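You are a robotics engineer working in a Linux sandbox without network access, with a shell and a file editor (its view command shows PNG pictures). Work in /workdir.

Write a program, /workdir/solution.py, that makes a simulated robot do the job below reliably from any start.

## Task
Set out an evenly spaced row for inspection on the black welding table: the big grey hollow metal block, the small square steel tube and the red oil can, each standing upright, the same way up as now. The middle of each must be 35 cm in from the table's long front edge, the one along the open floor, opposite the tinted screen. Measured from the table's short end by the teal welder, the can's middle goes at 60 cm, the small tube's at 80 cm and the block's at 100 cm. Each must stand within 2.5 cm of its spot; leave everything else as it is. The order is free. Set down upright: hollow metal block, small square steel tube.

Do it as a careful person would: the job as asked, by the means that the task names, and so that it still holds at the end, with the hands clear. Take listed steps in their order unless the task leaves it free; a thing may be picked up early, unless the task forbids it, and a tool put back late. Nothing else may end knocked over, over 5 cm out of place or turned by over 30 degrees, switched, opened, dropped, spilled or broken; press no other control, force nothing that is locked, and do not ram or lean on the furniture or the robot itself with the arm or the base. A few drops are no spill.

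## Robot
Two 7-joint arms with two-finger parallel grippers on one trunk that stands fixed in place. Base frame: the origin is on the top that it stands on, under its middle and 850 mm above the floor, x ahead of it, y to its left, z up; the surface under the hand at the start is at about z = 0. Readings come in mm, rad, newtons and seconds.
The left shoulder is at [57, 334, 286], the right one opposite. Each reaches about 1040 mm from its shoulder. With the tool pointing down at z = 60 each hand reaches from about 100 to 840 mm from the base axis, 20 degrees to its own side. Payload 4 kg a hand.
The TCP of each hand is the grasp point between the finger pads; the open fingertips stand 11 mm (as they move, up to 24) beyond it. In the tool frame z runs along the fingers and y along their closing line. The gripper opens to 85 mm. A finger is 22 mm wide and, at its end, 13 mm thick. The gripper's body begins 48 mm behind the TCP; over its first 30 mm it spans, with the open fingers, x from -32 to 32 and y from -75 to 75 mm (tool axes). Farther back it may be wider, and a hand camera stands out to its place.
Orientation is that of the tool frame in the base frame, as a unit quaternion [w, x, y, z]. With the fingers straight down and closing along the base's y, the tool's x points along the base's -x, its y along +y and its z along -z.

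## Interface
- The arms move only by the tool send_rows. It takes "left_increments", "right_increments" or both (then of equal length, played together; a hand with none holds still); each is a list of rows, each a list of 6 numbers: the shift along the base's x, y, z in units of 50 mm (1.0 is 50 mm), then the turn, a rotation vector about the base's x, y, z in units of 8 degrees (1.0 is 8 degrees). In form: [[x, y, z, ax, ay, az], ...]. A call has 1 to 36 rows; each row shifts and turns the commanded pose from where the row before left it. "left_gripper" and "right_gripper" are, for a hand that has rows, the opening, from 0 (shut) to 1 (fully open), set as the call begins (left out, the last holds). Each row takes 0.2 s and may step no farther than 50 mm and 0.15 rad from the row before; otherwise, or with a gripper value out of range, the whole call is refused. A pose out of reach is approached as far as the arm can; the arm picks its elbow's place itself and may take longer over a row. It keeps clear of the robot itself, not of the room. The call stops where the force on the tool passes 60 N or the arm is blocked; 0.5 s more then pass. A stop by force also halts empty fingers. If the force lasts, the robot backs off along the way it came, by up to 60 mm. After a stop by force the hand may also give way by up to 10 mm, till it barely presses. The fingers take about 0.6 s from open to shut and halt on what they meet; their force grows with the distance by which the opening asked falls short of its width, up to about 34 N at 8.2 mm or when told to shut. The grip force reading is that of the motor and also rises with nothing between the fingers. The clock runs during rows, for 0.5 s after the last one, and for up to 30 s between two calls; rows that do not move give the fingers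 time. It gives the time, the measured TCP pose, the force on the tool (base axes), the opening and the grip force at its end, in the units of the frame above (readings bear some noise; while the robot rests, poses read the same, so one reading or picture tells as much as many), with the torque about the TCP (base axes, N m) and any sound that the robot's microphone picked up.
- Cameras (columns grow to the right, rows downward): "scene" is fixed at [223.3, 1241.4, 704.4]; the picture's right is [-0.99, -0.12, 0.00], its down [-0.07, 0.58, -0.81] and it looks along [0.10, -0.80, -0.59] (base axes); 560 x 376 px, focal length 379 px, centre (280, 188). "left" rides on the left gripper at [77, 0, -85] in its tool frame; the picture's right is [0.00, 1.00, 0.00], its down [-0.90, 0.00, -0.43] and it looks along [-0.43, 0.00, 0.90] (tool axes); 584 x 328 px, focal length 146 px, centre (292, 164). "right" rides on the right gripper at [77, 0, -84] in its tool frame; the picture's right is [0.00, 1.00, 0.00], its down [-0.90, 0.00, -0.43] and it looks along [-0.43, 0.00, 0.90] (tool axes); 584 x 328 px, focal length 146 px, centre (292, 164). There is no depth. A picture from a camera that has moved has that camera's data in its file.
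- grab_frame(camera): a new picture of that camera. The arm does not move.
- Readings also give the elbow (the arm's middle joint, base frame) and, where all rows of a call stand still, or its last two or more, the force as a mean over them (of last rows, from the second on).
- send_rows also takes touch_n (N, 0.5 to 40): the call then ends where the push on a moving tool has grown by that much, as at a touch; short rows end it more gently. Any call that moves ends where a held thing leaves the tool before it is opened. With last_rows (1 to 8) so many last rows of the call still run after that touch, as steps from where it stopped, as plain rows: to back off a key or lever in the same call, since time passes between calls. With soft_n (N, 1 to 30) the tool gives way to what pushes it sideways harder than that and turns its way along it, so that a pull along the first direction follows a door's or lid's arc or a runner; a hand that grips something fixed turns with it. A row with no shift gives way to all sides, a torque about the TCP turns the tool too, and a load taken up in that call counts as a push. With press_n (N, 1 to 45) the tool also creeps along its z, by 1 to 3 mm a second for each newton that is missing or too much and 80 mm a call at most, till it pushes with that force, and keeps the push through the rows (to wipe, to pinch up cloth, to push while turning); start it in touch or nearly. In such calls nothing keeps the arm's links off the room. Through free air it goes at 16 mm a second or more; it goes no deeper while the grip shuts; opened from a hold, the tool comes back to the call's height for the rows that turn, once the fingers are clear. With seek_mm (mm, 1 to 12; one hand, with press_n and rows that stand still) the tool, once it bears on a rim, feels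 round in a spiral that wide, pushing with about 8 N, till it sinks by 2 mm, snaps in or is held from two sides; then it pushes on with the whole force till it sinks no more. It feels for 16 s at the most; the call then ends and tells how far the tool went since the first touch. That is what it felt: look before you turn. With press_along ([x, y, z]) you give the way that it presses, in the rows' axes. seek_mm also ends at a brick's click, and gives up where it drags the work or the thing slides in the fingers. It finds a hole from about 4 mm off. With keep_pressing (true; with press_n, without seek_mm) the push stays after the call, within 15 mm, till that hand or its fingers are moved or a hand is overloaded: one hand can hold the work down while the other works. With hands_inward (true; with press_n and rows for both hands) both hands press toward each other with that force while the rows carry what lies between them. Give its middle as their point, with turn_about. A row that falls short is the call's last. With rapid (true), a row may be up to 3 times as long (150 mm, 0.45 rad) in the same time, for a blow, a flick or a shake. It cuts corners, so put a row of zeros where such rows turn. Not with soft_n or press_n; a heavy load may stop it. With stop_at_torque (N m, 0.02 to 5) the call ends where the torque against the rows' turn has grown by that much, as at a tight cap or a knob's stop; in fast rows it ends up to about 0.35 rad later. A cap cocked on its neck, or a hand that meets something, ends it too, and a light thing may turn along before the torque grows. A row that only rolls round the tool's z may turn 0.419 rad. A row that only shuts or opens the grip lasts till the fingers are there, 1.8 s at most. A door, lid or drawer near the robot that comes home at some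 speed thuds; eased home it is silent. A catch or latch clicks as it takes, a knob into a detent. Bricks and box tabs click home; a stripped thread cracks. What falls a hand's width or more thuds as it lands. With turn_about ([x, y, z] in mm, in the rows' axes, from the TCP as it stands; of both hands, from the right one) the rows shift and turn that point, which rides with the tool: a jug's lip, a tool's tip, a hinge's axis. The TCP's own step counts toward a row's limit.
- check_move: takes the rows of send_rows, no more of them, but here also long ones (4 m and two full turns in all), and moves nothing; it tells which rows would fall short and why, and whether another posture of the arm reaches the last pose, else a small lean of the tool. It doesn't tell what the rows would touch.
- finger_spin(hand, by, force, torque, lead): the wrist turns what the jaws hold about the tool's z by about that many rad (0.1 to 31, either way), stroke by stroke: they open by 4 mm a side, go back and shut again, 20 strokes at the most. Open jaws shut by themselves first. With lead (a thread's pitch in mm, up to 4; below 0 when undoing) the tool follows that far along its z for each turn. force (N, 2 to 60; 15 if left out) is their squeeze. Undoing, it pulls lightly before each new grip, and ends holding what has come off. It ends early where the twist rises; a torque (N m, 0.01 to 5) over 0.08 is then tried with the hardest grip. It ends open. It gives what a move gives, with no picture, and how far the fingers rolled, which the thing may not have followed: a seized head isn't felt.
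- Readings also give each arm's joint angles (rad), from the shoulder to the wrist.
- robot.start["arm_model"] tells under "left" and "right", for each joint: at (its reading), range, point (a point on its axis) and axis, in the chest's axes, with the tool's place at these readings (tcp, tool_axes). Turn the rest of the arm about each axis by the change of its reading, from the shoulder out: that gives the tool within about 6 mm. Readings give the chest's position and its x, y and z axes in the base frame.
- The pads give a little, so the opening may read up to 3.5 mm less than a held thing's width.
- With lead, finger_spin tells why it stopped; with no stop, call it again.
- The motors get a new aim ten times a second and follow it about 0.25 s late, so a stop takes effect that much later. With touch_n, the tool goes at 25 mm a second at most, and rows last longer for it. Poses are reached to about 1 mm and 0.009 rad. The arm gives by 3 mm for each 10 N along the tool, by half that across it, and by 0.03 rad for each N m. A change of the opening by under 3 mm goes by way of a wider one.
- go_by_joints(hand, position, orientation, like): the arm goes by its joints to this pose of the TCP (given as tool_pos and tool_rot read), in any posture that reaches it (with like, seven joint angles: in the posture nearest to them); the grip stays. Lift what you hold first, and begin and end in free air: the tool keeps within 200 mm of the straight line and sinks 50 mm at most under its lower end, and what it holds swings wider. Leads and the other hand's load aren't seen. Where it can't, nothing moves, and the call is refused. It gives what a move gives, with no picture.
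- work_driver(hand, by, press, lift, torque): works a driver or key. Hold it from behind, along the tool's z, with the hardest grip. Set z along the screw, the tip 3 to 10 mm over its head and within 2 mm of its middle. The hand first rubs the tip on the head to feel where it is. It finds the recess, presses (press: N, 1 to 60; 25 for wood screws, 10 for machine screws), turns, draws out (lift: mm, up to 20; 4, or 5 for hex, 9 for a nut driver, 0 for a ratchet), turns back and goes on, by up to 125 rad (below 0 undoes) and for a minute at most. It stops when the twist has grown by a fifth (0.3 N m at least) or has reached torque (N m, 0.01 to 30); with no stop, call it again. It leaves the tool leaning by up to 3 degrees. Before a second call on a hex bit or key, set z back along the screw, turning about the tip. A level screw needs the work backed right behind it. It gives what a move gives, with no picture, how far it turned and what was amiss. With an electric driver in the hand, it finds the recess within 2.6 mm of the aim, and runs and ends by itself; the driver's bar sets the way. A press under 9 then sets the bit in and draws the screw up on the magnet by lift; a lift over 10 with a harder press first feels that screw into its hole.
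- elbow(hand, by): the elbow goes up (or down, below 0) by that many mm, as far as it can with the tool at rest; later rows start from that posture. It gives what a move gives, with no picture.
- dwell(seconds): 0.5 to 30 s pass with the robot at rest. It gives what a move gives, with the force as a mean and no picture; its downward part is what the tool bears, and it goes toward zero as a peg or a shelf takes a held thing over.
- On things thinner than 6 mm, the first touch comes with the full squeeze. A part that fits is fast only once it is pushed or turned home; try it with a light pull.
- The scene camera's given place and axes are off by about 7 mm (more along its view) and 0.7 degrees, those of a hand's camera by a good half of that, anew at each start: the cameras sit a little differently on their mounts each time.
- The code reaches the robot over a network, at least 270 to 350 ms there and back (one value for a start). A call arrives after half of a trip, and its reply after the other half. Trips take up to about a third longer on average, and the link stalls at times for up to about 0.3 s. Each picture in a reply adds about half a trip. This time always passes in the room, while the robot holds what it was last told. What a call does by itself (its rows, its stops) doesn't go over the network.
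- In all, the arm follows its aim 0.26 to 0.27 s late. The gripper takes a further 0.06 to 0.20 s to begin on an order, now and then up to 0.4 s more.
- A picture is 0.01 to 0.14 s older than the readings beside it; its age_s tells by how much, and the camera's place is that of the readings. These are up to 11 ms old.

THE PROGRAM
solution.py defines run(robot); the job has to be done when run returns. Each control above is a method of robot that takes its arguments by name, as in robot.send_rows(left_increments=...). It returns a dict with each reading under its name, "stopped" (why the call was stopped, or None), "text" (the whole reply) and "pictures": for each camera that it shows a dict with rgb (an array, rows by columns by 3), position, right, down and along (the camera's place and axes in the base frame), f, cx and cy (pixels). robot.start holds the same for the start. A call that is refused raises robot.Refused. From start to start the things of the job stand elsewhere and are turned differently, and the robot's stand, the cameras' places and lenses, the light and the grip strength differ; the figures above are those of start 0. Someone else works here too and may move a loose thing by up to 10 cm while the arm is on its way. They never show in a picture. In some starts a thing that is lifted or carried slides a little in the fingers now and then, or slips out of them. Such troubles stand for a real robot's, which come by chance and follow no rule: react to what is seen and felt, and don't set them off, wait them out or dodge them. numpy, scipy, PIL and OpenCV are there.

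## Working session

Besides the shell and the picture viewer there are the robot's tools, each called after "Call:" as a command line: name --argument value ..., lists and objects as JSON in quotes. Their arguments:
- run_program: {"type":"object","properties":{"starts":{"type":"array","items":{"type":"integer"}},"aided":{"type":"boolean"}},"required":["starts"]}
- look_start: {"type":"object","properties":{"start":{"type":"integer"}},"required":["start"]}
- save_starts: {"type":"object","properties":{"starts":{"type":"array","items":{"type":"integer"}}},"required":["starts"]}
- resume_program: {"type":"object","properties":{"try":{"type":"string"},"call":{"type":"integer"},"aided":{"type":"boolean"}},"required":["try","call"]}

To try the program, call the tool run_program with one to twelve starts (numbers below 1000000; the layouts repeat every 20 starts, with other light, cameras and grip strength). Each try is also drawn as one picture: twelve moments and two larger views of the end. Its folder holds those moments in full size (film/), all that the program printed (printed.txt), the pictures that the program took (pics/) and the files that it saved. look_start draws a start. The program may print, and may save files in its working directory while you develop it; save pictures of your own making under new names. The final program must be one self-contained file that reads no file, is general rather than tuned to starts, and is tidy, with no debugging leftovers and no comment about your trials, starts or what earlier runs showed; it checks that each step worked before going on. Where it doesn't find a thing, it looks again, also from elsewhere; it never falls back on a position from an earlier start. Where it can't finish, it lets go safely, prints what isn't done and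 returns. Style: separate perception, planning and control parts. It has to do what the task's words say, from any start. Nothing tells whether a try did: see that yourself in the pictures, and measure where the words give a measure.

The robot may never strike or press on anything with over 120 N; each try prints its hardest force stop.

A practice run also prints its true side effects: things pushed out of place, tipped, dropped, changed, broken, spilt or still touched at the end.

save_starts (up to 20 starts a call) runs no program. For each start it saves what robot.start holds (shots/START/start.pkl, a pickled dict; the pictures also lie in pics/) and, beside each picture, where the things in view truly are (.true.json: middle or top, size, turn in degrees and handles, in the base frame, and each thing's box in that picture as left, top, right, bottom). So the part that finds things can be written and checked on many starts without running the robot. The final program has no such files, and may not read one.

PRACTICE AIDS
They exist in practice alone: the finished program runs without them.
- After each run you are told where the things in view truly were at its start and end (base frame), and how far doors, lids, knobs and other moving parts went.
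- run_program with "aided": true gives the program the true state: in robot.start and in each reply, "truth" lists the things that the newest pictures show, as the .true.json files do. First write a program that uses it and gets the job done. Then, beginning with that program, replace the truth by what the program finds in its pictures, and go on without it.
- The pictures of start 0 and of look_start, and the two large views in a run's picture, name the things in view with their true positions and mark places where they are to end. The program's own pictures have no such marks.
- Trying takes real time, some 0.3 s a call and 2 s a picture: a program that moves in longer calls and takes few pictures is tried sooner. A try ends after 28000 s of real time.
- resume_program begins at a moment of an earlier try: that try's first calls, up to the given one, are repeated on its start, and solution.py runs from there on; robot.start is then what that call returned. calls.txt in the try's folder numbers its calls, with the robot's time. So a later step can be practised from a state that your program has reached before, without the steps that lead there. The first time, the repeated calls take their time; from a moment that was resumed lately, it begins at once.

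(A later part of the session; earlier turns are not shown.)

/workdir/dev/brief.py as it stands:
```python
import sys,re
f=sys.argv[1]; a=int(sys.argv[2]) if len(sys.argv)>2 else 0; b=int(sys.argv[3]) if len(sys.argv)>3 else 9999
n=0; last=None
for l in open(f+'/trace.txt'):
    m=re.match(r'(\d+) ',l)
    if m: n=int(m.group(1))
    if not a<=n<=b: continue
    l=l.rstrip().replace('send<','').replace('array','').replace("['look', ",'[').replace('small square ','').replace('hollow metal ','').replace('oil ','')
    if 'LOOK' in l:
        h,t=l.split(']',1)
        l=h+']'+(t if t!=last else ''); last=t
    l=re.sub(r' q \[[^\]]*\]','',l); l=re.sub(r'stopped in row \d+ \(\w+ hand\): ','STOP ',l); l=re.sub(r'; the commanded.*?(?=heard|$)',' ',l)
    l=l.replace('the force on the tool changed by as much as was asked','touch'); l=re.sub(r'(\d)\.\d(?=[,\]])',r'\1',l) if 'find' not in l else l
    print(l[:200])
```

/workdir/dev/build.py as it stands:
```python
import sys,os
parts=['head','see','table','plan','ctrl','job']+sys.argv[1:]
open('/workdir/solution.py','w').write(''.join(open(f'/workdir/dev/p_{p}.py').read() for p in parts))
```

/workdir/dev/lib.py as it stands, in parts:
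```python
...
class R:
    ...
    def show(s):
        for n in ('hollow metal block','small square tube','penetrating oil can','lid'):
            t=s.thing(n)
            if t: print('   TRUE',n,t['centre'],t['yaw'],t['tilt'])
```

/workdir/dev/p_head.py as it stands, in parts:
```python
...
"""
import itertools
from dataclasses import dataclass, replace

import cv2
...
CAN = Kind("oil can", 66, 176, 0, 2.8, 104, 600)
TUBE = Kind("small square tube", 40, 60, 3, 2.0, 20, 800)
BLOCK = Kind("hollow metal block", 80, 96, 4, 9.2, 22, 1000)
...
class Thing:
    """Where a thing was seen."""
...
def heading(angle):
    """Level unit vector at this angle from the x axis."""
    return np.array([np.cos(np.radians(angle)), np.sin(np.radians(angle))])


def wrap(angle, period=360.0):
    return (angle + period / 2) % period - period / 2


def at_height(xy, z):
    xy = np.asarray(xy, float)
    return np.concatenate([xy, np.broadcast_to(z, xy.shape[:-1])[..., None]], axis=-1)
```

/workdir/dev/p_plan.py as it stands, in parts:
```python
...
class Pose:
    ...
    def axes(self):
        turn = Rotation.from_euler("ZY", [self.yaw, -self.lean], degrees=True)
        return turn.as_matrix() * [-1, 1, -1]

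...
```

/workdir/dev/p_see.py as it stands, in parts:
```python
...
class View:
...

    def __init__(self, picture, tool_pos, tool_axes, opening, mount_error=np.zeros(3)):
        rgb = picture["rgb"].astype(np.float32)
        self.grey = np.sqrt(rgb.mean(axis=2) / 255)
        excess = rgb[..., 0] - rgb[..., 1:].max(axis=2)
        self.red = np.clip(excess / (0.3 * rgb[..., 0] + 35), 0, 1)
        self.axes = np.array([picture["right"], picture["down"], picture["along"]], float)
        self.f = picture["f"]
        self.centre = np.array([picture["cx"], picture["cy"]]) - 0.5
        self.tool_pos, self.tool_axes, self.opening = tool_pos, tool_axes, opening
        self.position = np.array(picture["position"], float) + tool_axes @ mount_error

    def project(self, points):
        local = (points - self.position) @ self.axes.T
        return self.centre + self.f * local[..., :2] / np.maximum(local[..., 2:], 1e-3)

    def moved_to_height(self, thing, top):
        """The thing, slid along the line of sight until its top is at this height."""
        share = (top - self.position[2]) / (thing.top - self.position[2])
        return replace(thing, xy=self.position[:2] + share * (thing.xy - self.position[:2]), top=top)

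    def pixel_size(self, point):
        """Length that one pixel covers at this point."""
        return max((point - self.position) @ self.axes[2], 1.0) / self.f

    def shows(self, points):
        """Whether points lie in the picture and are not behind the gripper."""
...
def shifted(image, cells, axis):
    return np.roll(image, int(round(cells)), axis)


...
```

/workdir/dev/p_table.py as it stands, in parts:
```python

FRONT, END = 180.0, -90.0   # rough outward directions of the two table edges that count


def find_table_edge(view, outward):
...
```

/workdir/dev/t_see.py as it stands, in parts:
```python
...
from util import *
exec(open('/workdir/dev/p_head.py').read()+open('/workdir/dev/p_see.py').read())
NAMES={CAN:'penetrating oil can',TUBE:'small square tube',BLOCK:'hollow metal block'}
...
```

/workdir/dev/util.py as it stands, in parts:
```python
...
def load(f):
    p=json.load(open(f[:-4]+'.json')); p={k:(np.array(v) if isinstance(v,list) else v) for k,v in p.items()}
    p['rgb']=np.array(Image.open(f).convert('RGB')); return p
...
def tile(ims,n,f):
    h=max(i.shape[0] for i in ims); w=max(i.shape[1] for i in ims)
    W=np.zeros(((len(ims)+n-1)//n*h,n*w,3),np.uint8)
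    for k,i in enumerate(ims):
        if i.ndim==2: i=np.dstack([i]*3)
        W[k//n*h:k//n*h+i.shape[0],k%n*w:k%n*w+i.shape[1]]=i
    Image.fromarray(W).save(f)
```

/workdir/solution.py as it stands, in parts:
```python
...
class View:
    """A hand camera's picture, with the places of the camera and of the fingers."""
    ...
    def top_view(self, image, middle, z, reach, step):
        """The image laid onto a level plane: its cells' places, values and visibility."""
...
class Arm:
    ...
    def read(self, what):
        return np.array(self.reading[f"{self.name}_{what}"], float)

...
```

View /workdir/dev/a.png

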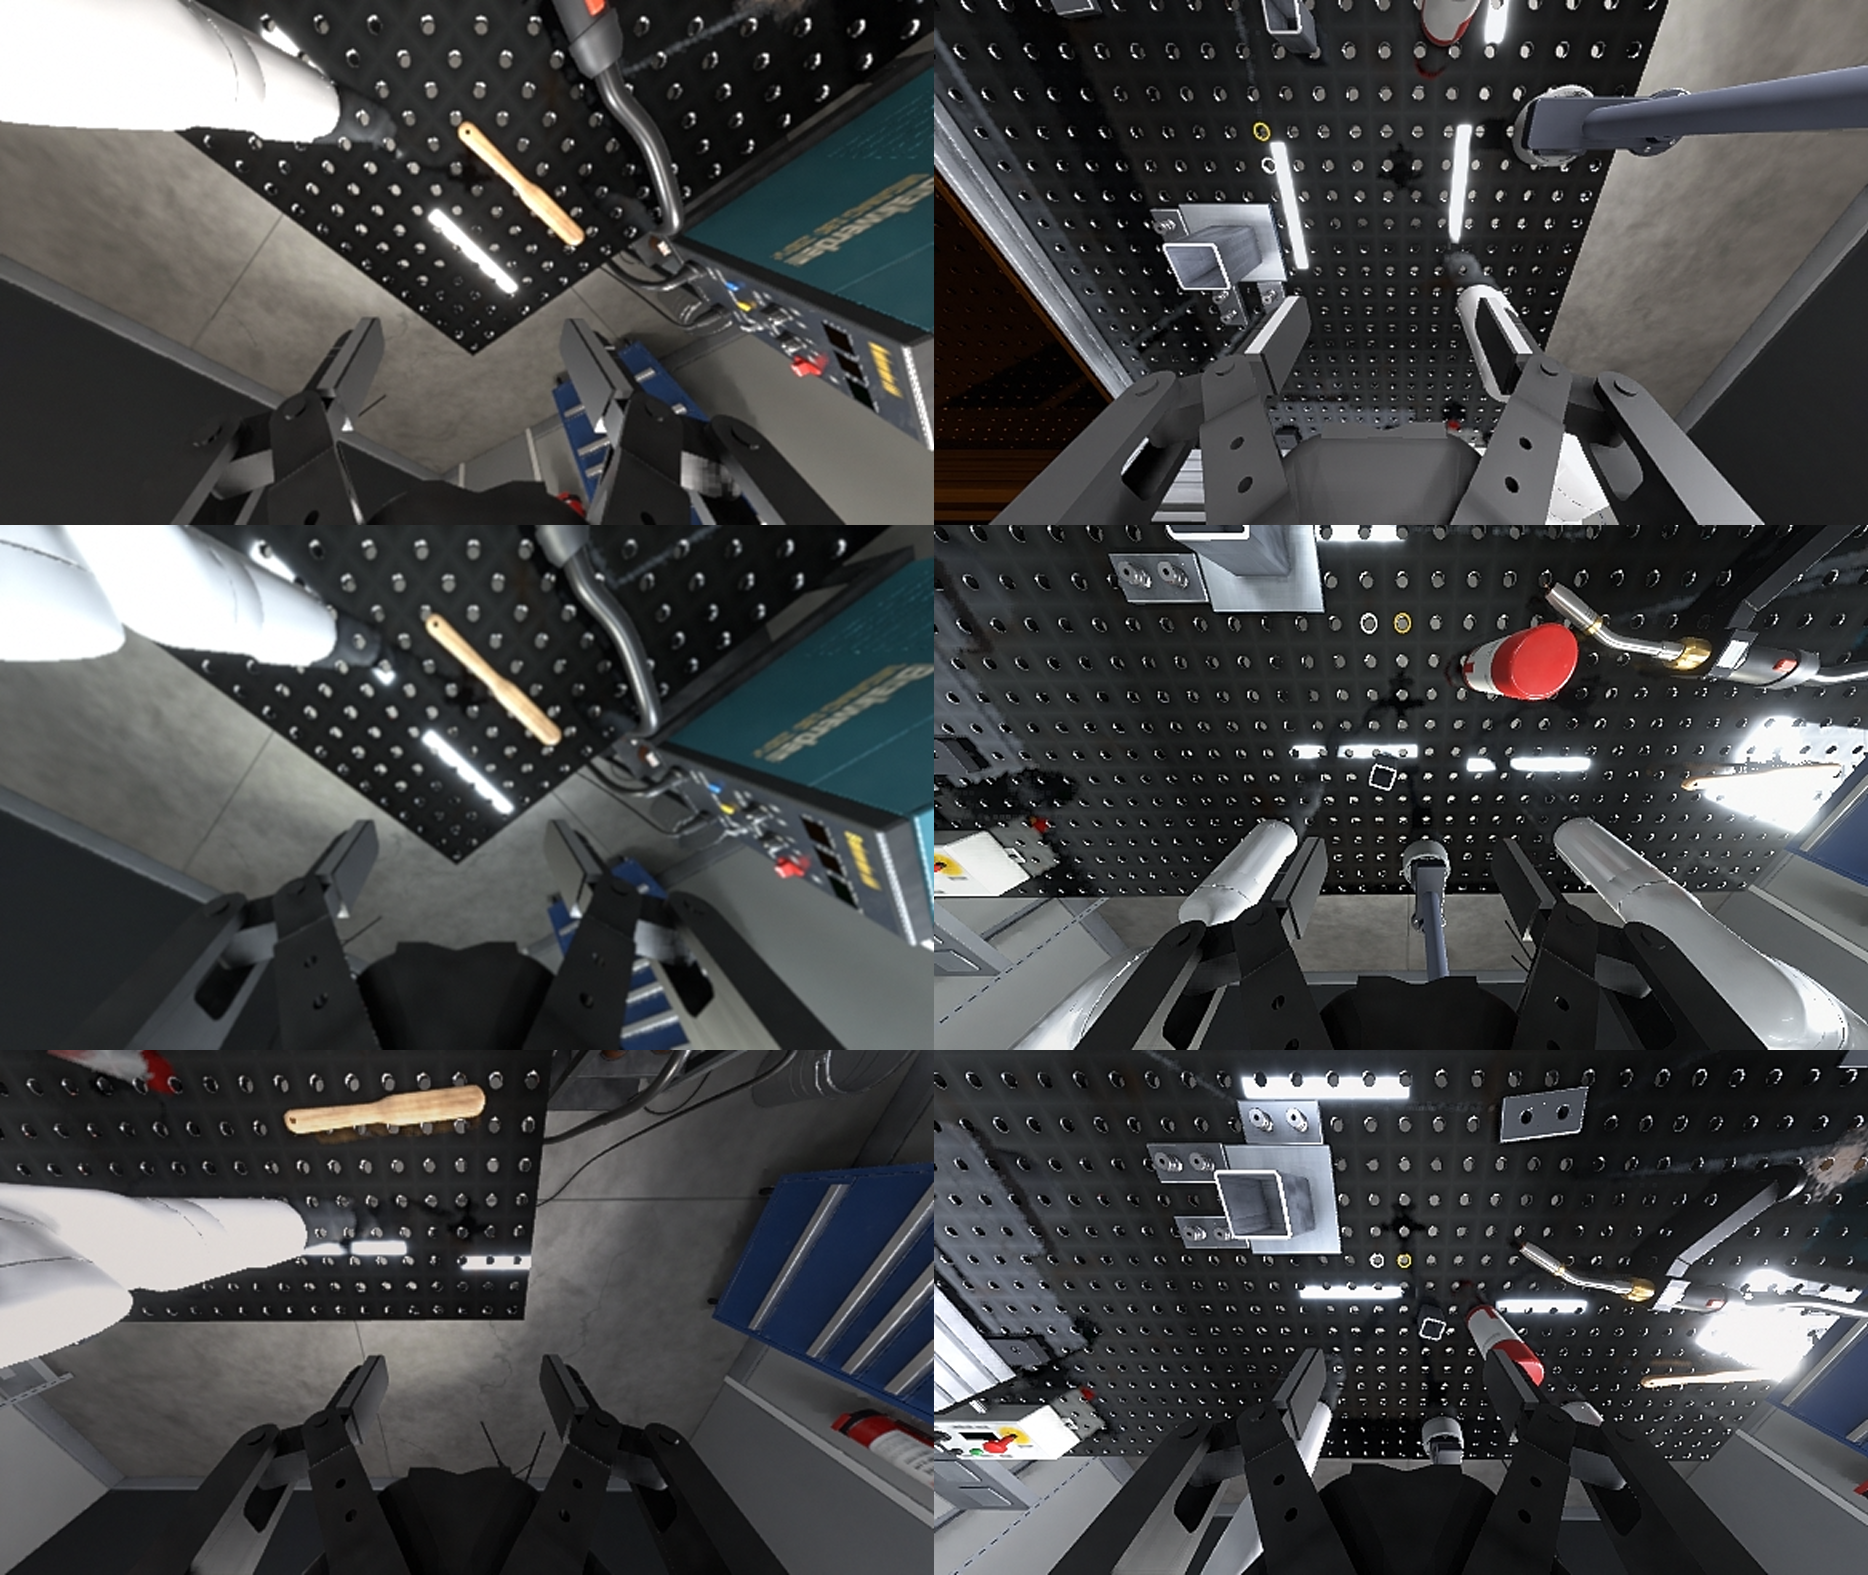

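```bash
cd /workdir && cat > /tmp/g.py <<'E'
import sys,time; sys.path.insert(0,'/workdir/dev'); sys.path.insert(0,'/workdir')
from util import *
import solution as S
from solution import *
np.set_printoptions(suppress=True,precision=1,linewidth=200)
def mk(v):
    r=v['reading']; c=v['cam']
    ax=Rotation.from_quat(np.roll(r[c+'_tool_rot'],-1)).as_matrix()
    return S.View(v['pic'],np.array(r[c+'_tool_pos']),ax,r[c+'_opening'])
def holes(view,reach=260):
    step=2.0
    xy,level,vis=view.top_view(view.grey,view.position[:2],0.0,reach,step)
    disc=cv2.getStructuringElement(cv2.MORPH_ELLIPSE,(15,15))
    plain=cv2.morphologyEx(level,cv2.MORPH_OPEN,disc)
    dots=cv2.GaussianBlur(np.minimum(level-plain,0.3),(0,0),2.5)
    vis=cv2.erode(vis.astype(np.uint8),disc)>0
    pk=(dots==cv2.dilate(dots,disc))&(dots>0.06)&vis&(np.linalg.norm(xy-view.position[:2],axis=-1)<reach-20)
    return xy[pk],level,pk
if __name__=='__main__':
    ims=[]
    for r,ns in (('008_start32',(2,7)),('008_start21',(2,9)),('008_start28',(4,11))):
        V={v['n']:v for v in pickle.load(open(f'/workdir/runs/{r}/views.pkl','rb'))}
        for n in ns:
            p,level,pk=holes(mk(V[n]))
            im=cv2.resize(np.dstack([(level*255).astype(np.uint8)]*3),None,fx=2.4,fy=2.4,interpolation=cv2.INTER_CUBIC)
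            for i,j in np.argwhere(pk): cv2.circle(im,(int((j+.5)*2.4),int((i+.5)*2.4)),2,(255,0,0),-1)
            ims.append(im); print(len(p),[round(abs(np.exp(2j*np.pi*p[:,k]/50).mean()),2) for k in (0,1)],[round(np.angle(np.exp(2j*np.pi*p[:,k]/50).mean())*50/2/np.pi,1) for k in (0,1)])
    tile(ims,3,'/workdir/dev/a.png')
E
python3 /tmp/g.py
```

```text
64 [np.float64(0.78), np.float64(0.81)] [np.float64(4.4), np.float64(-1.3)]
68 [np.float64(0.65), np.float64(0.82)] [np.float64(5.6), np.float64(-4.1)]
64 [np.float64(0.8), np.float64(0.88)] [np.float64(2.3), np.float64(7.7)]
63 [np.float64(0.76), np.float64(0.75)] [np.float64(-0.3), np.float64(-3.4)]
59 [np.float64(0.7), np.float64(0.62)] [np.float64(-4.5), np.float64(3.2)]
67 [np.float64(0.55), np.float64(0.63)] [np.float64(-1.0), np.float64(-1.1)]
```

View /workdir/dev/a.png

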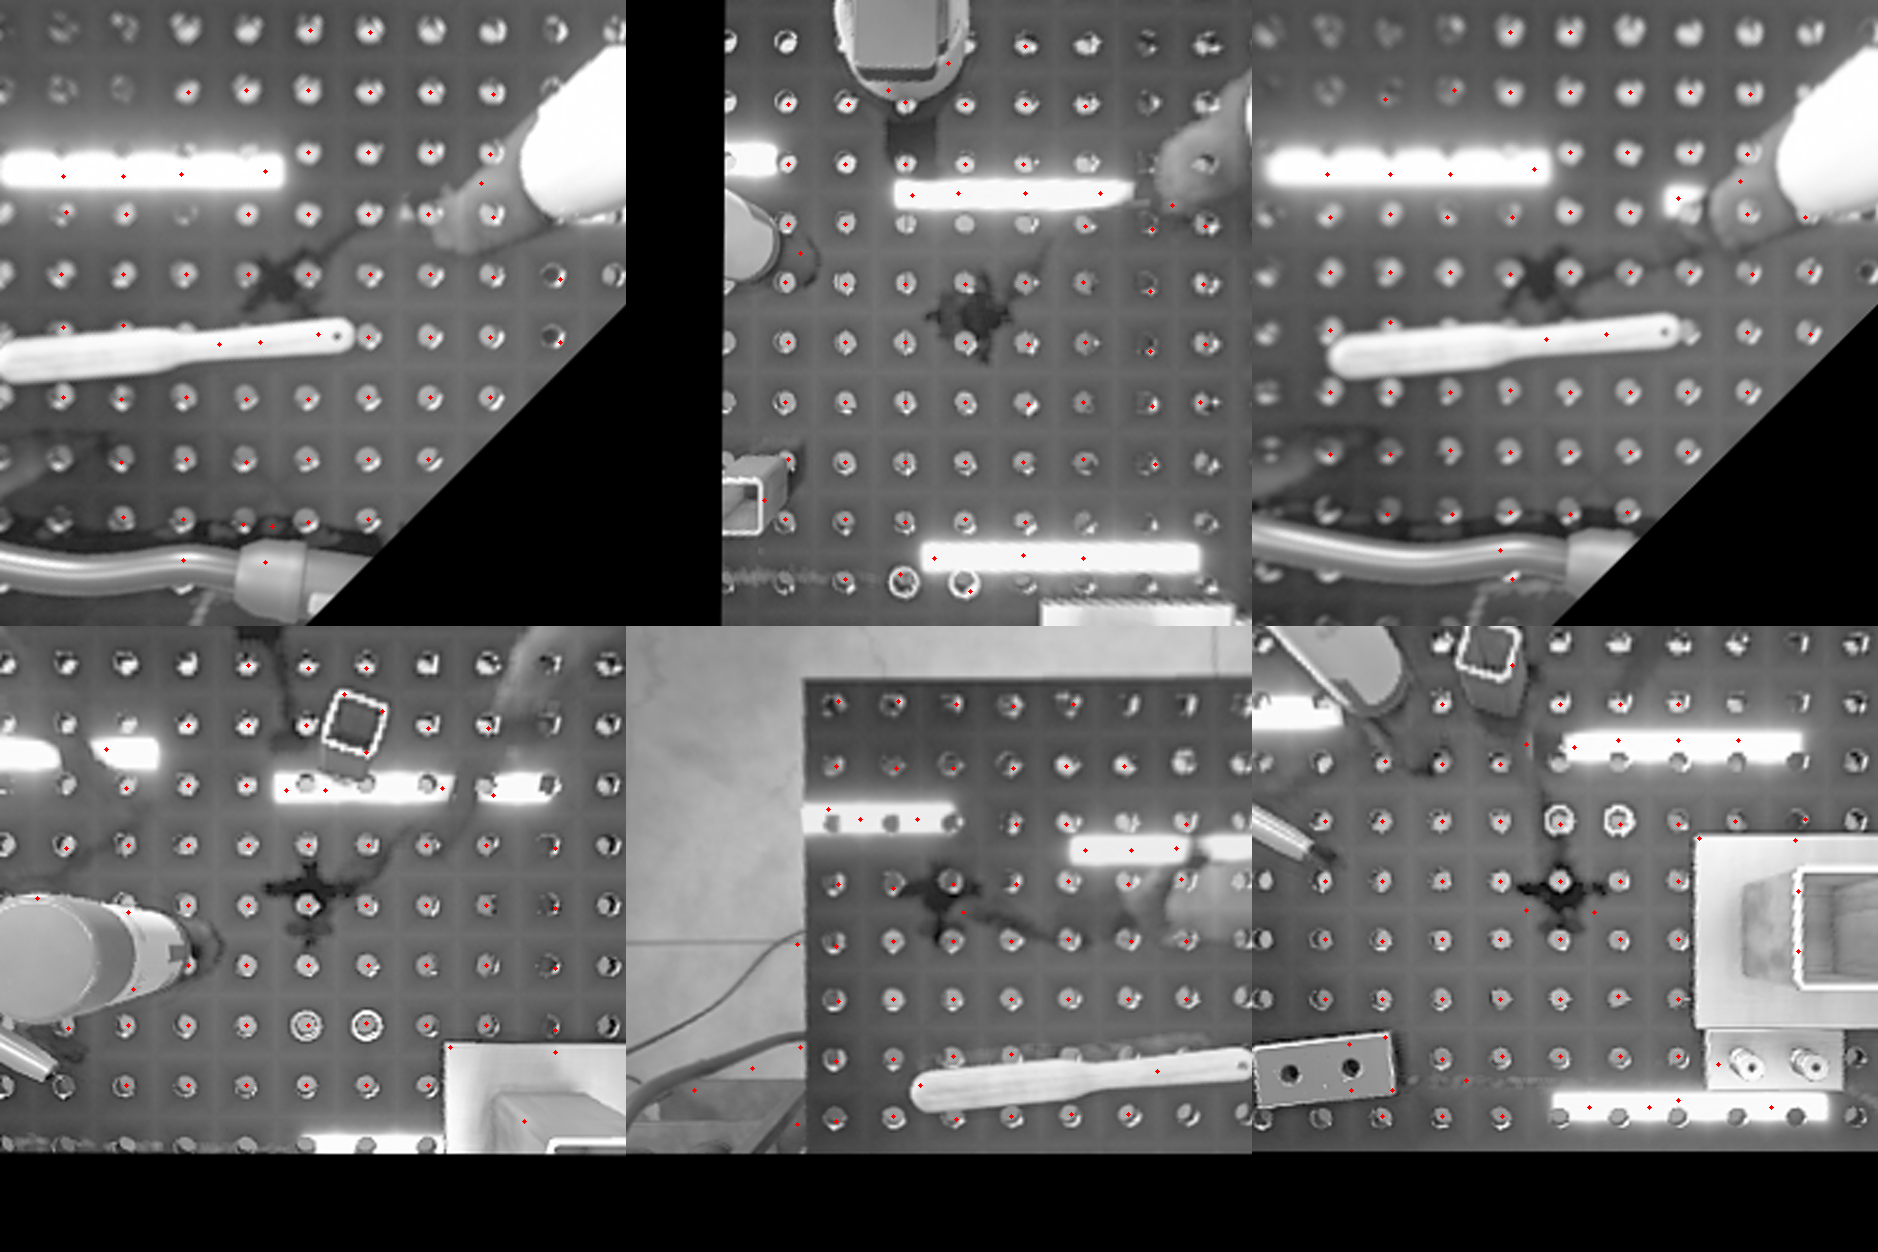

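```bash
cd /workdir && cat > /tmp/g2.py <<'E'
import sys; sys.path.insert(0,'/tmp')
from g import *
import copy
def holes2(view,reach=260):
    step=2.0
    xy,level,vis=view.top_view(view.grey,view.position[:2],0.0,reach,step)
    disc=cv2.getStructuringElement(cv2.MORPH_ELLIPSE,(15,15))
    plain=cv2.morphologyEx(level,cv2.MORPH_OPEN,disc)
    dots=cv2.GaussianBlur(np.minimum(level-plain,0.2),(0,0),3)
    vis=cv2.erode(vis.astype(np.uint8),disc)>0
    pk=(dots==cv2.dilate(dots,disc))&(dots>0.05)&vis&(np.linalg.norm(xy-view.position[:2],axis=-1)<reach-20)
    sub=[]
    for ax in (0,1):
        a,b=np.roll(dots,1,ax)[pk],np.roll(dots,-1,ax)[pk]; sub.append(0.5*(b-a)/(2*dots[pk]-a-b+1e-9))
    return xy[pk]+step*np.array(sub).T
def corrected(view,m):
    v=copy.copy(view); R=view.tool_axes@Rotation.from_rotvec(m[3:],degrees=True).as_matrix()@view.tool_axes.T
    v.position=view.position+view.tool_axes@m[:3]; v.axes=view.axes@R.T; return v
def ground(view,pts,m,z):
    v=corrected(view,m); rays=(at_height(pts,0.0)-view.position)@view.axes.T@v.axes
    return v.position[:2]+rays[:,:2]*((z-v.position[2])/rays[:,2:])
def fit(obs,z):
    def res(p):
        out=[]
        for c,v,pts in obs:
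            g=ground(v,pts,p[3+6*c:9+6*c],z)-p[:2]
            out.append(wrap(g@np.array([heading(p[2]),heading(p[2]+90)]).T,50).ravel())
        return np.concatenate(out+[p[3:]/np.tile([8,8,8,1,1,1],2)])
    allp=np.vstack([o[2] for o in obs]); o=np.angle(np.exp(2j*np.pi*allp/50).mean(0))*50/2/np.pi
    p=np.r_[o,0,np.zeros(12)]
    for fs in (5,1.5):
        r=least_squares(res,p,loss='cauchy',f_scale=fs,x_scale=np.r_[1,1,.1,np.tile([1,1,1,.1,.1,.1],2)]); p=r.x
    return p,np.median(abs(r.fun))
K={'tube':TUBE,'block':BLOCK,'can':CAN}
if __name__=='__main__':
  for r in sys.argv[2:]:
    V=pickle.load(open(f'/workdir/runs/{r}/views.pkl','rb'))
    L=[v for v in V if 'look_from' in v['who']][:5]
    obs=[(int(v['cam']=='right'),mk(v),holes2(mk(v))) for v in L]
    p,e=fit(obs,float(sys.argv[1])); print(r,'grid',p[:3].round(2),'L',p[3:9],'R',p[9:],'res',round(e,2))
    E={}
    for v in V:
        c=int(v['cam']=='right'); v0=mk(v); v1=corrected(v0,p[3+6*c:9+6*c])
        for n,t in v['truth'].items():
            k=K[n]; xy=np.array(t['centre'][:2],float); top=t['foot_top_z'][0]+k.height
            if t['tilt']>2 or np.linalg.norm(xy-v0.tool_pos[:2])>(40 if n!='can' else 120): continue
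            f=fit_cap if k.is_round else fit_rim
            a,b=(f(w,Thing(k,xy,top,t['yaw'])) for w in (v0,v1))
            if min(a.score,b.score)>0.08: E.setdefault((v['cam'],n),[]).append(np.r_[a.xy-xy,a.top-top,b.xy-xy,b.top-top])
    for k,e in E.items():
        e=np.array(e); print('   ',k,len(e),'rms before',np.sqrt((e[:,:3]**2).mean(0)),'after',np.sqrt((e[:,3:]**2).mean(0)),'mean after',e[:,3:].mean(0))
E
python3 /tmp/g2.py 0 008_start21 008_start23 008_start28 008_start32 006_start3 006_start8
```

```text
008_start21 grid [ 1.4  1.  -0. ] L [ 5.  -2.1  0.1  0.4 -0.3 -0.1] R [-7.5  5.5 -0.9  0.   0.3 -0.1] res 0.62
    ('left', 'tube') 4 rms before [3.4 3.5 5.4] after [0.7 0.9 5.7] mean after [ 0.4 -0.7  4.8]
    ('left', 'block') 2 rms before [4.9 2.9 2.6] after [0.7 0.6 3.3] mean after [-0.6 -0.6  2.9]
    ('left', 'can') 5 rms before [2.  5.9 5.8] after [2.  3.9 5.7] mean after [1.6 2.6 3.7]
    ('right', 'block') 21 rms before [4.6 4.1 1.2] after [1.8 1.7 0.9] mean after [-0.9 -1.5 -0.8]
008_start23 grid [0.1 1.2 0.1] L [ 3.9 -3.9 -3.8 -0.3  0.1 -0.2] R [-6.5  0.6  1.8  0.1  0.1  0.1] res 0.61
    ('right', 'tube') 3 rms before [2.4 3.7 2.5] after [0.4 2.3 2.3] mean after [-0.3 -2.3 -1.2]
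    ('left', 'block') 7 rms before [4.1 3.1 0.8] after [0.7 1.4 2.1] mean after [-0.6 -0.8  2. ]
    ('left', 'can') 5 rms before [2.7 4.7 9.2] after [ 4.1  3.6 11. ] mean after [3.5 1.8 9.8]
    ('left', 'tube') 1 rms before [6.2 1.1 3. ] after [1.3 0.2 1. ] mean after [-1.3  0.2  1. ]
008_start28 grid [ 1.4  1.5 -0. ] L [ 1.9 -0.4 -6.9  0.4 -0.   0.1] R [ 3.6  7.1 -9.3  0.7  0.2  0.5] res 0.61
    ('left', 'tube') 3 rms before [2.1 2.2 7.7] after [0.6 0.4 5.5] mean after [0.5 0.4 1.2]
    ('left', 'can') 33 rms before [3.7 3.7 5.2] after [5.7 5.4 8.7] mean after [3.2 2.7 2.4]
    ('right', 'tube') 6 rms before [ 5.4  5.8 11.1] after [1.9 3.6 3.3] mean after [ 1.8  0.1 -2.7]
    ('left', 'block') 7 rms before [2.4 2.4 4. ] after [0.4 0.6 2.8] mean after [ 0.3 -0.1  2.6]
008_start32 grid [ 1.4  0.6 -0. ] L [-3.6  3.7 -1.7 -0.1 -0.2 -0.1] R [-0.2  0.3  9.9  0.5 -0.  -0.2] res 0.61
    ('left', 'can') 16 rms before [5.5 2.9 6.7] after [1.9 4.7 5.3] mean after [1.6 3.  3.8]
    ('left', 'tube') 2 rms before [4.5 3.9 3.7] after [2.1 0.6 2.2] mean after [ 1.5 -0.3 -1.5]
    ('left', 'block') 26 rms before [4.3 4.4 0.6] after [0.4 0.8 2.8] mean after [ 0.3 -0.7  2.7]
006_start3 grid [ 1.7  1.9 -0. ] L [ 1.2  1.2 -1.7  0.3 -0.4  0.3] R [ 3.5  2.   0.4  0.5 -0.   0.1] res 0.67
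    ('left', 'can') 5 rms before [4.4 3.  5.9] after [4.1 2.8 7.3] mean after [3.9 1.7 5.8]
    ('left', 'tube') 5 rms before [1.7 0.9 3.2] after [1.6 0.4 1. ] mean after [ 1.5  0.3 -0.2]
    ('left', 'block') 7 rms before [1.2 0.8 0.7] after [1.1 1.3 1.9] mean after [ 0.9 -0.8  1.8]
006_start8 grid [-0.2  1.4  0.1] L [ 1.6  1.  -0.1  0.1 -0.4  0.1] R [-7.3  5.7  3.7  0.7  0.6 -0.1] res 0.68
    ('left', 'can') 6 rms before [1.9 2.6 8.3] after [1.7 2.5 8.6] mean after [ 0.8 -0.4  6.7]
    ('right', 'tube') 1 rms before [2.5 0.  1. ] after [2.1 2.7 3.6] mean after [-2.1 -2.7 -3.6]
    ('left', 'block') 7 rms before [0.7 1.6 1.7] after [0.9 1.2 2.5] mean after [-0.1  1.2  2.5]
    ('left', 'tube') 1 rms before [0.1 0.5 0.3] after [1.1 0.8 0.7] mean after [-1.1  0.8  0.7]
```

```bash
cd /workdir && python3 dev/brief.py runs/008_start32 30 118 | grep -v "rise\|let_go" | head -90; cat > /tmp/v.py <<'E'
import sys; sys.path.insert(0,'/workdir/dev')
from util import *
ims=[]
for a in sys.argv[1:]:
    r,ns=a.split(':'); V={v['n']:v for v in pickle.load(open(f'/workdir/runs/{r}/views.pkl','rb'))}
    for n in ns.split(','):
        im=cv2.resize(V[int(n)]['pic']['rgb'],None,fx=1.2,fy=1.2,interpolation=cv2.INTER_CUBIC); cv2.putText(im,f'{r[-7:]} {n}',(5,385),0,0.6,(0,255,0),2); ims.append(im)
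tile(ims,2,'/workdir/dev/a.png')
E
cp /tmp/v.py dev/show.py; python3 dev/show.py 008_start21:110,86,74,77 008_start28:67,65
```

```text
30 94.6 l lower<set_down [224, -278, 74] y89 l-80 op 65.9 23.1 Fz 0.1 STOP touch 
31 95.9 l lower<set_down [224, -278, 74] y89 l-80 op 65.7 22.6 Fz -3.4 STOP touch 
34 LOOK left ['transfer'] block[543, 191, 56]y-90t0 tube[365, -117, 30]y180t0 can[225, -283, 81]y-56t0
     find can 150 None
36 109.9 l take_posture<travel<look_from [382, 60, 300] y140 l-0 op 85.2 0.0 Fz 0.2
37 112.5 l move<travel [299, 49, 339] y-180 l0 op 85.2 0.0 Fz 0.4
38 LOOK left ['look_from']
     find can 420 (([ 231.3, -269.2]), 167.3, 0.0, 0.51)
39 126.0 l take_posture<choose_transfer<transfer [596, -119, 399] y140 l-80 op 85.2 0.0 Fz -1.0
40 CHECK every row is in reach
41 130.0 l move<travel [233, -175, 251] y90 l-80 op 85.2 0.1 Fz 0.4
42 LOOK left ['sight']
     find can 130 (([ 229.8, -280.5]), 185.3, 0.0, 0.68)
43 133.4 l move<approach [233, -276, 216] y90 l-80 op 85.2 0.1 Fz 0.3
44 LOOK left ['sight']
     find can 130 (([ 230.1, -287.9]), 176.8, 0.0, 0.78)
45 136.3 l move<settle [229, -282, 217] y90 l-80 op 85.2 0.2 Fz 0.1
46 139.9 l lower<feel_down [229, -283, 157] y90 l-80 op 85.2 0.0 Fz -0.4
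47 LOOK left ['sight']
     find can 25 (([ 229.3, -286.3]), 178.7, 0.0, 0.68)
48 145.0 l lower<feel_down [230, -284, 71] y90 l-80 op 85.2 0.0 Fz -0.4
49 146.5 l grip<transfer [229, -283, 71] y90 l-80 op 65.7 22.1 Fz 0.1
50 148.5 l move<carry [229, -283, 118] y90 l-80 op 65.7 23.5 Fz -2.9
51 150.2 l move<carry [225, -280, 115] y89 l-80 op 65.7 23.4 Fz -3.1
52 153.5 l lower<set_down [225, -280, 71] y89 l-80 op 65.7 22.2 Fz -1.4 STOP touch 
53 154.9 l lower<set_down [225, -280, 71] y90 l-80 op 65.7 22.8 Fz 1.3 STOP touch 
56 LOOK left ['transfer'] block[543, 191, 56]y-90t0 tube[365, -117, 30]y180t0 can[225, -281, 81]y-54t0
     find can 150 None
58 169.4 l take_posture<travel<look_from [381, 60, 299] y140 l-0 op 85.3 0.0 Fz 0.6
59 172.1 l move<travel [299, 49, 341] y-180 l-0 op 85.3 0.1 Fz 0.0
60 LOOK left ['look_from']
     find can 420 (([ 234.1, -263.7]), 185.2, 0.0, 0.58)
61 186.4 l take_posture<choose_transfer<transfer [596, -119, 400] y140 l-80 op 85.3 0.0 Fz -0.7
62 CHECK every row is in reach
63 190.2 l move<travel [232, -181, 261] y90 l-80 op 85.3 0.1 Fz -0.4
64 LOOK left ['sight']
     find can 130 (([ 230.4, -279. ]), 184.6, 0.0, 0.68)
65 193.6 l move<approach [230, -276, 215] y90 l-80 op 84.9 0.0 Fz 0.0
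66 LOOK left ['sight']
     find can 130 (([ 230.7, -282.6]), 178.6, 0.0, 0.78)
67 197.9 l lower<feel_down [230, -274, 157] y90 l-80 op 84.9 0.1 Fz -0.1
68 LOOK left ['sight']
     find can 25 (([ 230.2, -284.1]), 178.6, 0.0, 0.65)
69 203.0 l lower<feel_down [232, -273, 72] y90 l-80 op 85.1 0.0 Fz -0.4
70 204.4 l grip<transfer [231, -274, 73] y90 l-80 op 65.6 22.7 Fz 0.8
71 206.5 l move<carry [232, -274, 116] y90 l-80 op 65.6 22.7 Fz -3.1
72 208.1 l move<carry [224, -279, 118] y89 l-80 op 65.6 22.9 Fz -3.1
73 211.3 l lower<set_down [224, -281, 74] y89 l-80 op 65.6 22.9 Fz -2.0 STOP touch 
74 212.6 l lower<set_down [224, -280, 74] y89 l-80 op 65.6 23.2 Fz -1.5 STOP touch 
77 LOOK left ['transfer'] block[543, 191, 56]y-90t0 tube[365, -117, 30]y180t0 can[224, -289, 81]y-51t0
     find can 150 None
79 226.9 l take_posture<travel<look_from [381, 59, 300] y140 l-0 op 85.3 0.1 Fz 0.2
80 229.6 l move<travel [299, 50, 340] y180 l0 op 85.3 0.0 Fz 0.6
81 LOOK left ['look_from']
     find can 420 (([ 231.6, -274.1]), 168.2, 0.0, 0.5)
82 243.9 l take_posture<choose_transfer<transfer [596, -119, 399] y140 l-80 op 85.3 0.1 Fz -0.4
83 CHECK every row is in reach
84 247.8 l move<travel [235, -180, 252] y90 l-80 op 85.3 0.1 Fz -0.3
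85 LOOK left ['sight']
     find can 130 (([ 228.9, -287. ]), 184.9, 0.0, 0.66)
86 251.3 l move<approach [229, -284, 216] y90 l-80 op 85.3 0.1 Fz -0.6
87 LOOK left ['sight']
     find can 130 (([ 229.9, -282.5]), 186.7, 0.0, 0.75)
88 254.0 l move<settle [229, -277, 215] y90 l-80 op 85.3 0.0 Fz -0.3
89 257.0 l lower<feel_down [230, -277, 168] y90 l-80 op 85.3 0.1 Fz 0.8
90 LOOK left ['sight']
     find can 25 (([ 229.2, -293.3]), 177.9, 0.0, 0.69)
##### Looking again: the can has been moved.
94 272.2 l take_posture<choose_transfer<transfer [381, 60, 299] y140 l0 op 85.3 0.0 Fz -0.2
95 CHECK every row is in reach
96 273.9 l grip<approach [381, 60, 299] y140 l0 op 63.8 0.0 Fz -0.1
97 279.2 l move<travel [369, -114, 239] y-1 l-0 op 63.8 0.1 Fz 0.2
98 281.6 l move<travel [368, -112, 134] y-1 l-0 op 63.8 0.0 Fz 0.8
99 LOOK left ['sight']
     find tube 130 (([ 362. , -122.3]), 58.8, -0.3, 0.27)
100 285.2 l move<approach [363, -123, 92] y-0 l-0 op 63.8 0.0 Fz -0.3
101 LOOK left ['sight']
     find tube 130 (([ 362.4, -122. ]), 59.0, -1.5, 0.1)
102 289.0 l lower<feel_down [363, -122, 59] y-0 l-0 op 63.8 0.1 Fz 0.7
103 LOOK left ['sight']
     find tube 25 (([ 361.8, -122.1]), 59.6, -0.4, 0.07)
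104 291.8 l lower<feel_down [363, -122, 38] y-0 l-0 op 63.8 0.2 Fz 0.0
105 293.2 l grip<transfer [363, -122, 38] y-0 l0 op 40.2 22.2 Fz 1.2
106 295.3 l move<carry [361, -122, 85] y-0 l0 op 40.2 22.6 Fz -1.3
107 298.3 l move<carry [227, -84, 84] y-1 l-0 op 40.2 22.7 Fz -1.7
108 301.6 l lower<set_down [228, -83, 38] y-1 l-0 op 40.2 23.2 Fz -2.3 STOP touch 
109 302.9 l lower<set_down [228, -83, 38] y-0 l-0 op 40.2 23.3 Fz -1.4 STOP touch 
113 LOOK left ['transfer'] block[543, 191, 56]y-90t0 tube[230, -83, 30]y179t0 can[224, -289, 81]y-51t0
     find tube 150 (([228.7, -88.1]), 54.8, -0.0, 0.44)
114 CHECK every row is in reach
```

View /workdir/dev/a.png

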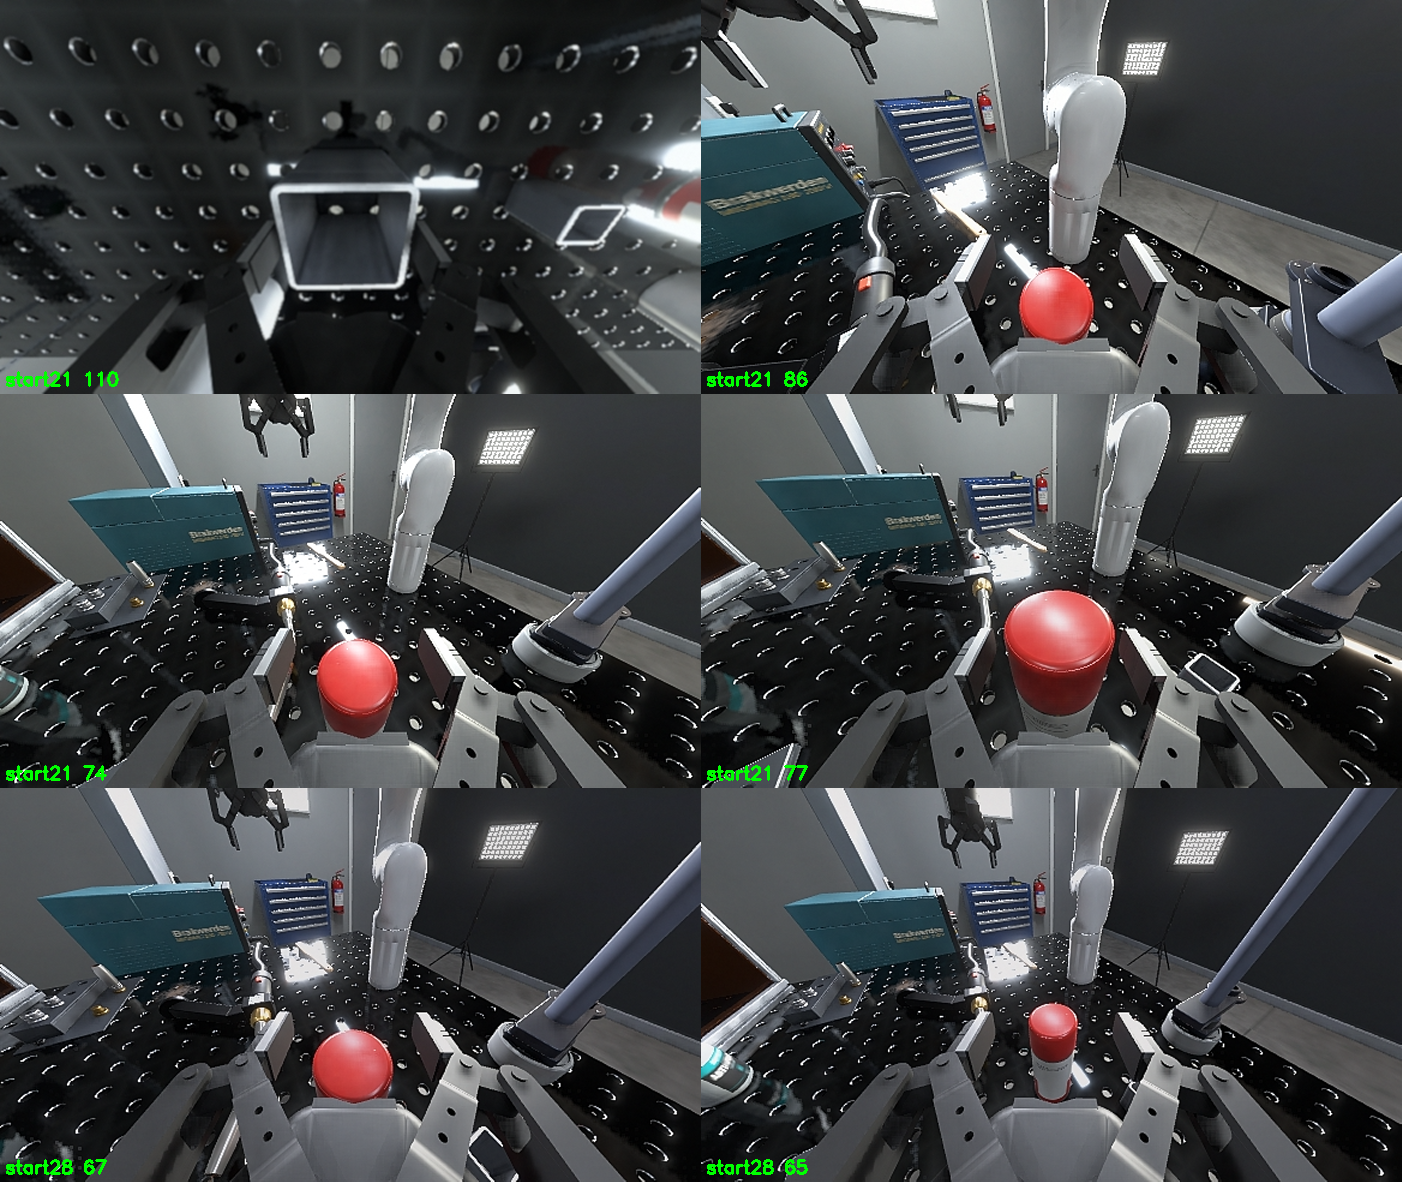

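```bash
cd /workdir && python3 - <<'E'
s=open('dev/p_see.py').read()
s=s.replace('''    def __init__(self, picture, tool_pos, tool_axes, opening, mount_error=np.zeros(3)):''','''    def __init__(self, picture, tool_pos, tool_axes, opening):''')
s=s.replace('''        self.position = np.array(picture["position"], float) + tool_axes @ mount_error

''','''        self.position = np.array(picture["position"], float)

    def corrected(self, mount):
        """The view, with its camera shifted by mount[:3] and turned by mount[3:] (tool axes)."""
        view = copy(self)
        view.position = self.position + self.tool_axes @ mount[:3]
        view.axes = Rotation.from_rotvec(self.tool_axes @ mount[3:], degrees=True).apply(self.axes)
        return view

    def on_table(self, pixels):
        """The places on the table's top that these pixels show."""
        rays = at_height((pixels - self.centre) / self.f, 1.0) @ self.axes
        return self.position[:2] - rays[:, :2] * self.position[2] / rays[:, 2:]

''')
open('dev/p_see.py','w').write(s)
s=open('dev/p_head.py').read()
s=s.replace("import itertools\n","import itertools\nfrom copy import copy\n")
open('dev/p_head.py','w').write(s)
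s=open('dev/p_table.py').read()
s=s.replace('''FRONT, END = 180.0, -90.0   # rough outward directions of the two table edges that count

''','''HOLE_PITCH = 50.0
FRONT, END = 180.0, -90.0   # rough outward directions of the two table edges that count


def find_holes(view):
    """Pixels at the middles of the table's holes under the camera; they show as bright dots."""
    step, reach = 2.0, 0.6 * view.position[2]
    xy, level, visible = view.top_view(view.grey, view.position[:2], 0.0, reach + 20, step)
    disc = cv2.getStructuringElement(cv2.MORPH_ELLIPSE, (15, 15))
    dots = cv2.GaussianBlur(np.minimum(cv2.morphologyEx(level, cv2.MORPH_TOPHAT, disc), 0.2), (0, 0), 3)
    peaks = (dots == cv2.dilate(dots, disc)) & (dots > 0.05) & (cv2.erode(visible.astype(np.uint8), disc) > 0)
    peaks &= np.linalg.norm(xy - view.position[:2], axis=-1) < reach
    places = xy[peaks]
    for axis in (0, 1):
        before, after = shifted(dots, 1, axis)[peaks], shifted(dots, -1, axis)[peaks]
        places[:, axis] += step * (after - before) / (4 * dots[peaks] - 2 * (before + after) + 1e-9)
    return view.project(at_height(places, 0.0))


def fit_mounts(looks):
    """How each hand's camera sits off its given place, from (hand, view) looks at the holes.

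    The mounts are those that put the holes of all views on one square grid. None if none do.
    """
    hands = sorted({hand for hand, _ in looks})
    holes = [find_holes(view) for _, view in looks]
    likely = np.tile([8, 8, 8, 1, 1, 1], len(hands))

    def mounts(values):
        return dict(zip(hands, values[3:].reshape(-1, 6)))

    def off_grid(values):
        grid = np.array([heading(values[2]), heading(values[2] + 90)])
        return [wrap(view.corrected(mounts(values)[hand]).on_table(pixels) @ grid.T - values[:2], HOLE_PITCH)
                for (hand, view), pixels in zip(looks, holes)]

    def phase(yaw):
        misses = np.vstack(off_grid(np.concatenate([[0, 0, yaw], 0 * likely])))
        return np.exp(2j * np.pi * misses / HOLE_PITCH).sum(axis=0)

    yaw = max(np.arange(-15, 15.1, 0.5), key=lambda angle: np.abs(phase(angle)).sum())
    values = np.concatenate([np.angle(phase(yaw)) * HOLE_PITCH / (2 * np.pi), [yaw], 0 * likely])
    for scatter in (5.0, 1.5):
        values = least_squares(lambda v: np.append(np.vstack(off_grid(v)), v[3:] / likely), values,
                               loss="cauchy", f_scale=scatter, x_scale="jac").x
    fitting = [hand for (hand, _), misses in zip(looks, off_grid(values))
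               if np.sum(np.linalg.norm(misses, axis=1) < 2.5) > max(12, 0.35 * len(misses))]
    sound = all(fitting.count(hand) >= 2 for hand in hands) and np.all(np.abs(values[3:]) < 2.5 * likely)
    return mounts(values) if sound else None

''')
open('dev/p_table.py','w').write(s)
E
python3 dev/build.py debug
cat > dev/reg.py <<'E'
import sys,time; sys.path.insert(0,'/workdir/dev'); sys.path.insert(0,'/workdir')
from util import *
import solution as S
from solution import *
np.set_printoptions(suppress=True,precision=1,linewidth=200)
K={'tube':TUBE,'block':BLOCK,'can':CAN}
def mk(v):
    r=v['reading']; c=v['cam']
    ax=Rotation.from_quat(np.roll(r[c+'_tool_rot'],-1)).as_matrix()
    return S.View(v['pic'],np.array(r[c+'_tool_pos']),ax,r[c+'_opening'])
def views(r,n=8):
    V=pickle.load(open(f'/workdir/runs/{r}/views.pkl','rb'))
    L=[]
    for v in V:
        if 'look_from' in v['who'] and len(L)<n: L.append(v)
    m=fit_mounts([(v['cam'],mk(v)) for v in L])
    for v in V: v['view']=mk(v).corrected(m[v['cam']])
    return {v['n']:v for v in V},m
def maskpic(w):
    u,v=np.meshgrid(np.arange(584),np.arange(328)); rays=at_height((np.stack([u,v],-1)-w.centre)/w.f,1.0)@w.axes
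    return w.shows(w.position+400*rays)
E
cat > /tmp/m.py <<'E'
import sys; sys.path.insert(0,'/workdir/dev')
from reg import *
ims=[]
for r,ns in (('008_start21',(110,86,30,59)),('008_start32',(103,34)),('008_start28',(21,67))):
    t=time.time(); V,m=views(r,5); print(m,time.time()-t)
    for n in ns:
        v=V[n]; im=(255*(v['pic']['rgb']/255.)**0.6).astype(np.uint8); mk_=maskpic(v['view']).astype(np.uint8)
        im[(mk_-cv2.erode(mk_,np.ones((3,3),np.uint8)))>0]=(0,255,0)
        ims.append(cv2.resize(im[100:,110:474],None,fx=2,fy=2,interpolation=cv2.INTER_CUBIC))
tile(ims,2,'/workdir/dev/a.png')
E
python3 /tmp/m.py
```

```text
{'left': array([ 4.6, -2.8,  0.1,  0.3, -0.3, -0.1]), 'right': array([-8.9,  5.9, -0.8,  0.1,  0.5, -0.1])} 1.8790018558502197
{'left': array([-4.1,  3.9, -1.7, -0.1, -0.1, -0.1]), 'right': array([-1.6,  0.7, 10. ,  0.5,  0.2, -0.2])} 2.522873640060425
{'left': array([ 2.2, -1.2, -6.9,  0.3, -0.1,  0.1]), 'right': array([ 3.2,  6.9, -9.1,  0.7,  0.3,  0.5])} 2.1946518421173096
```

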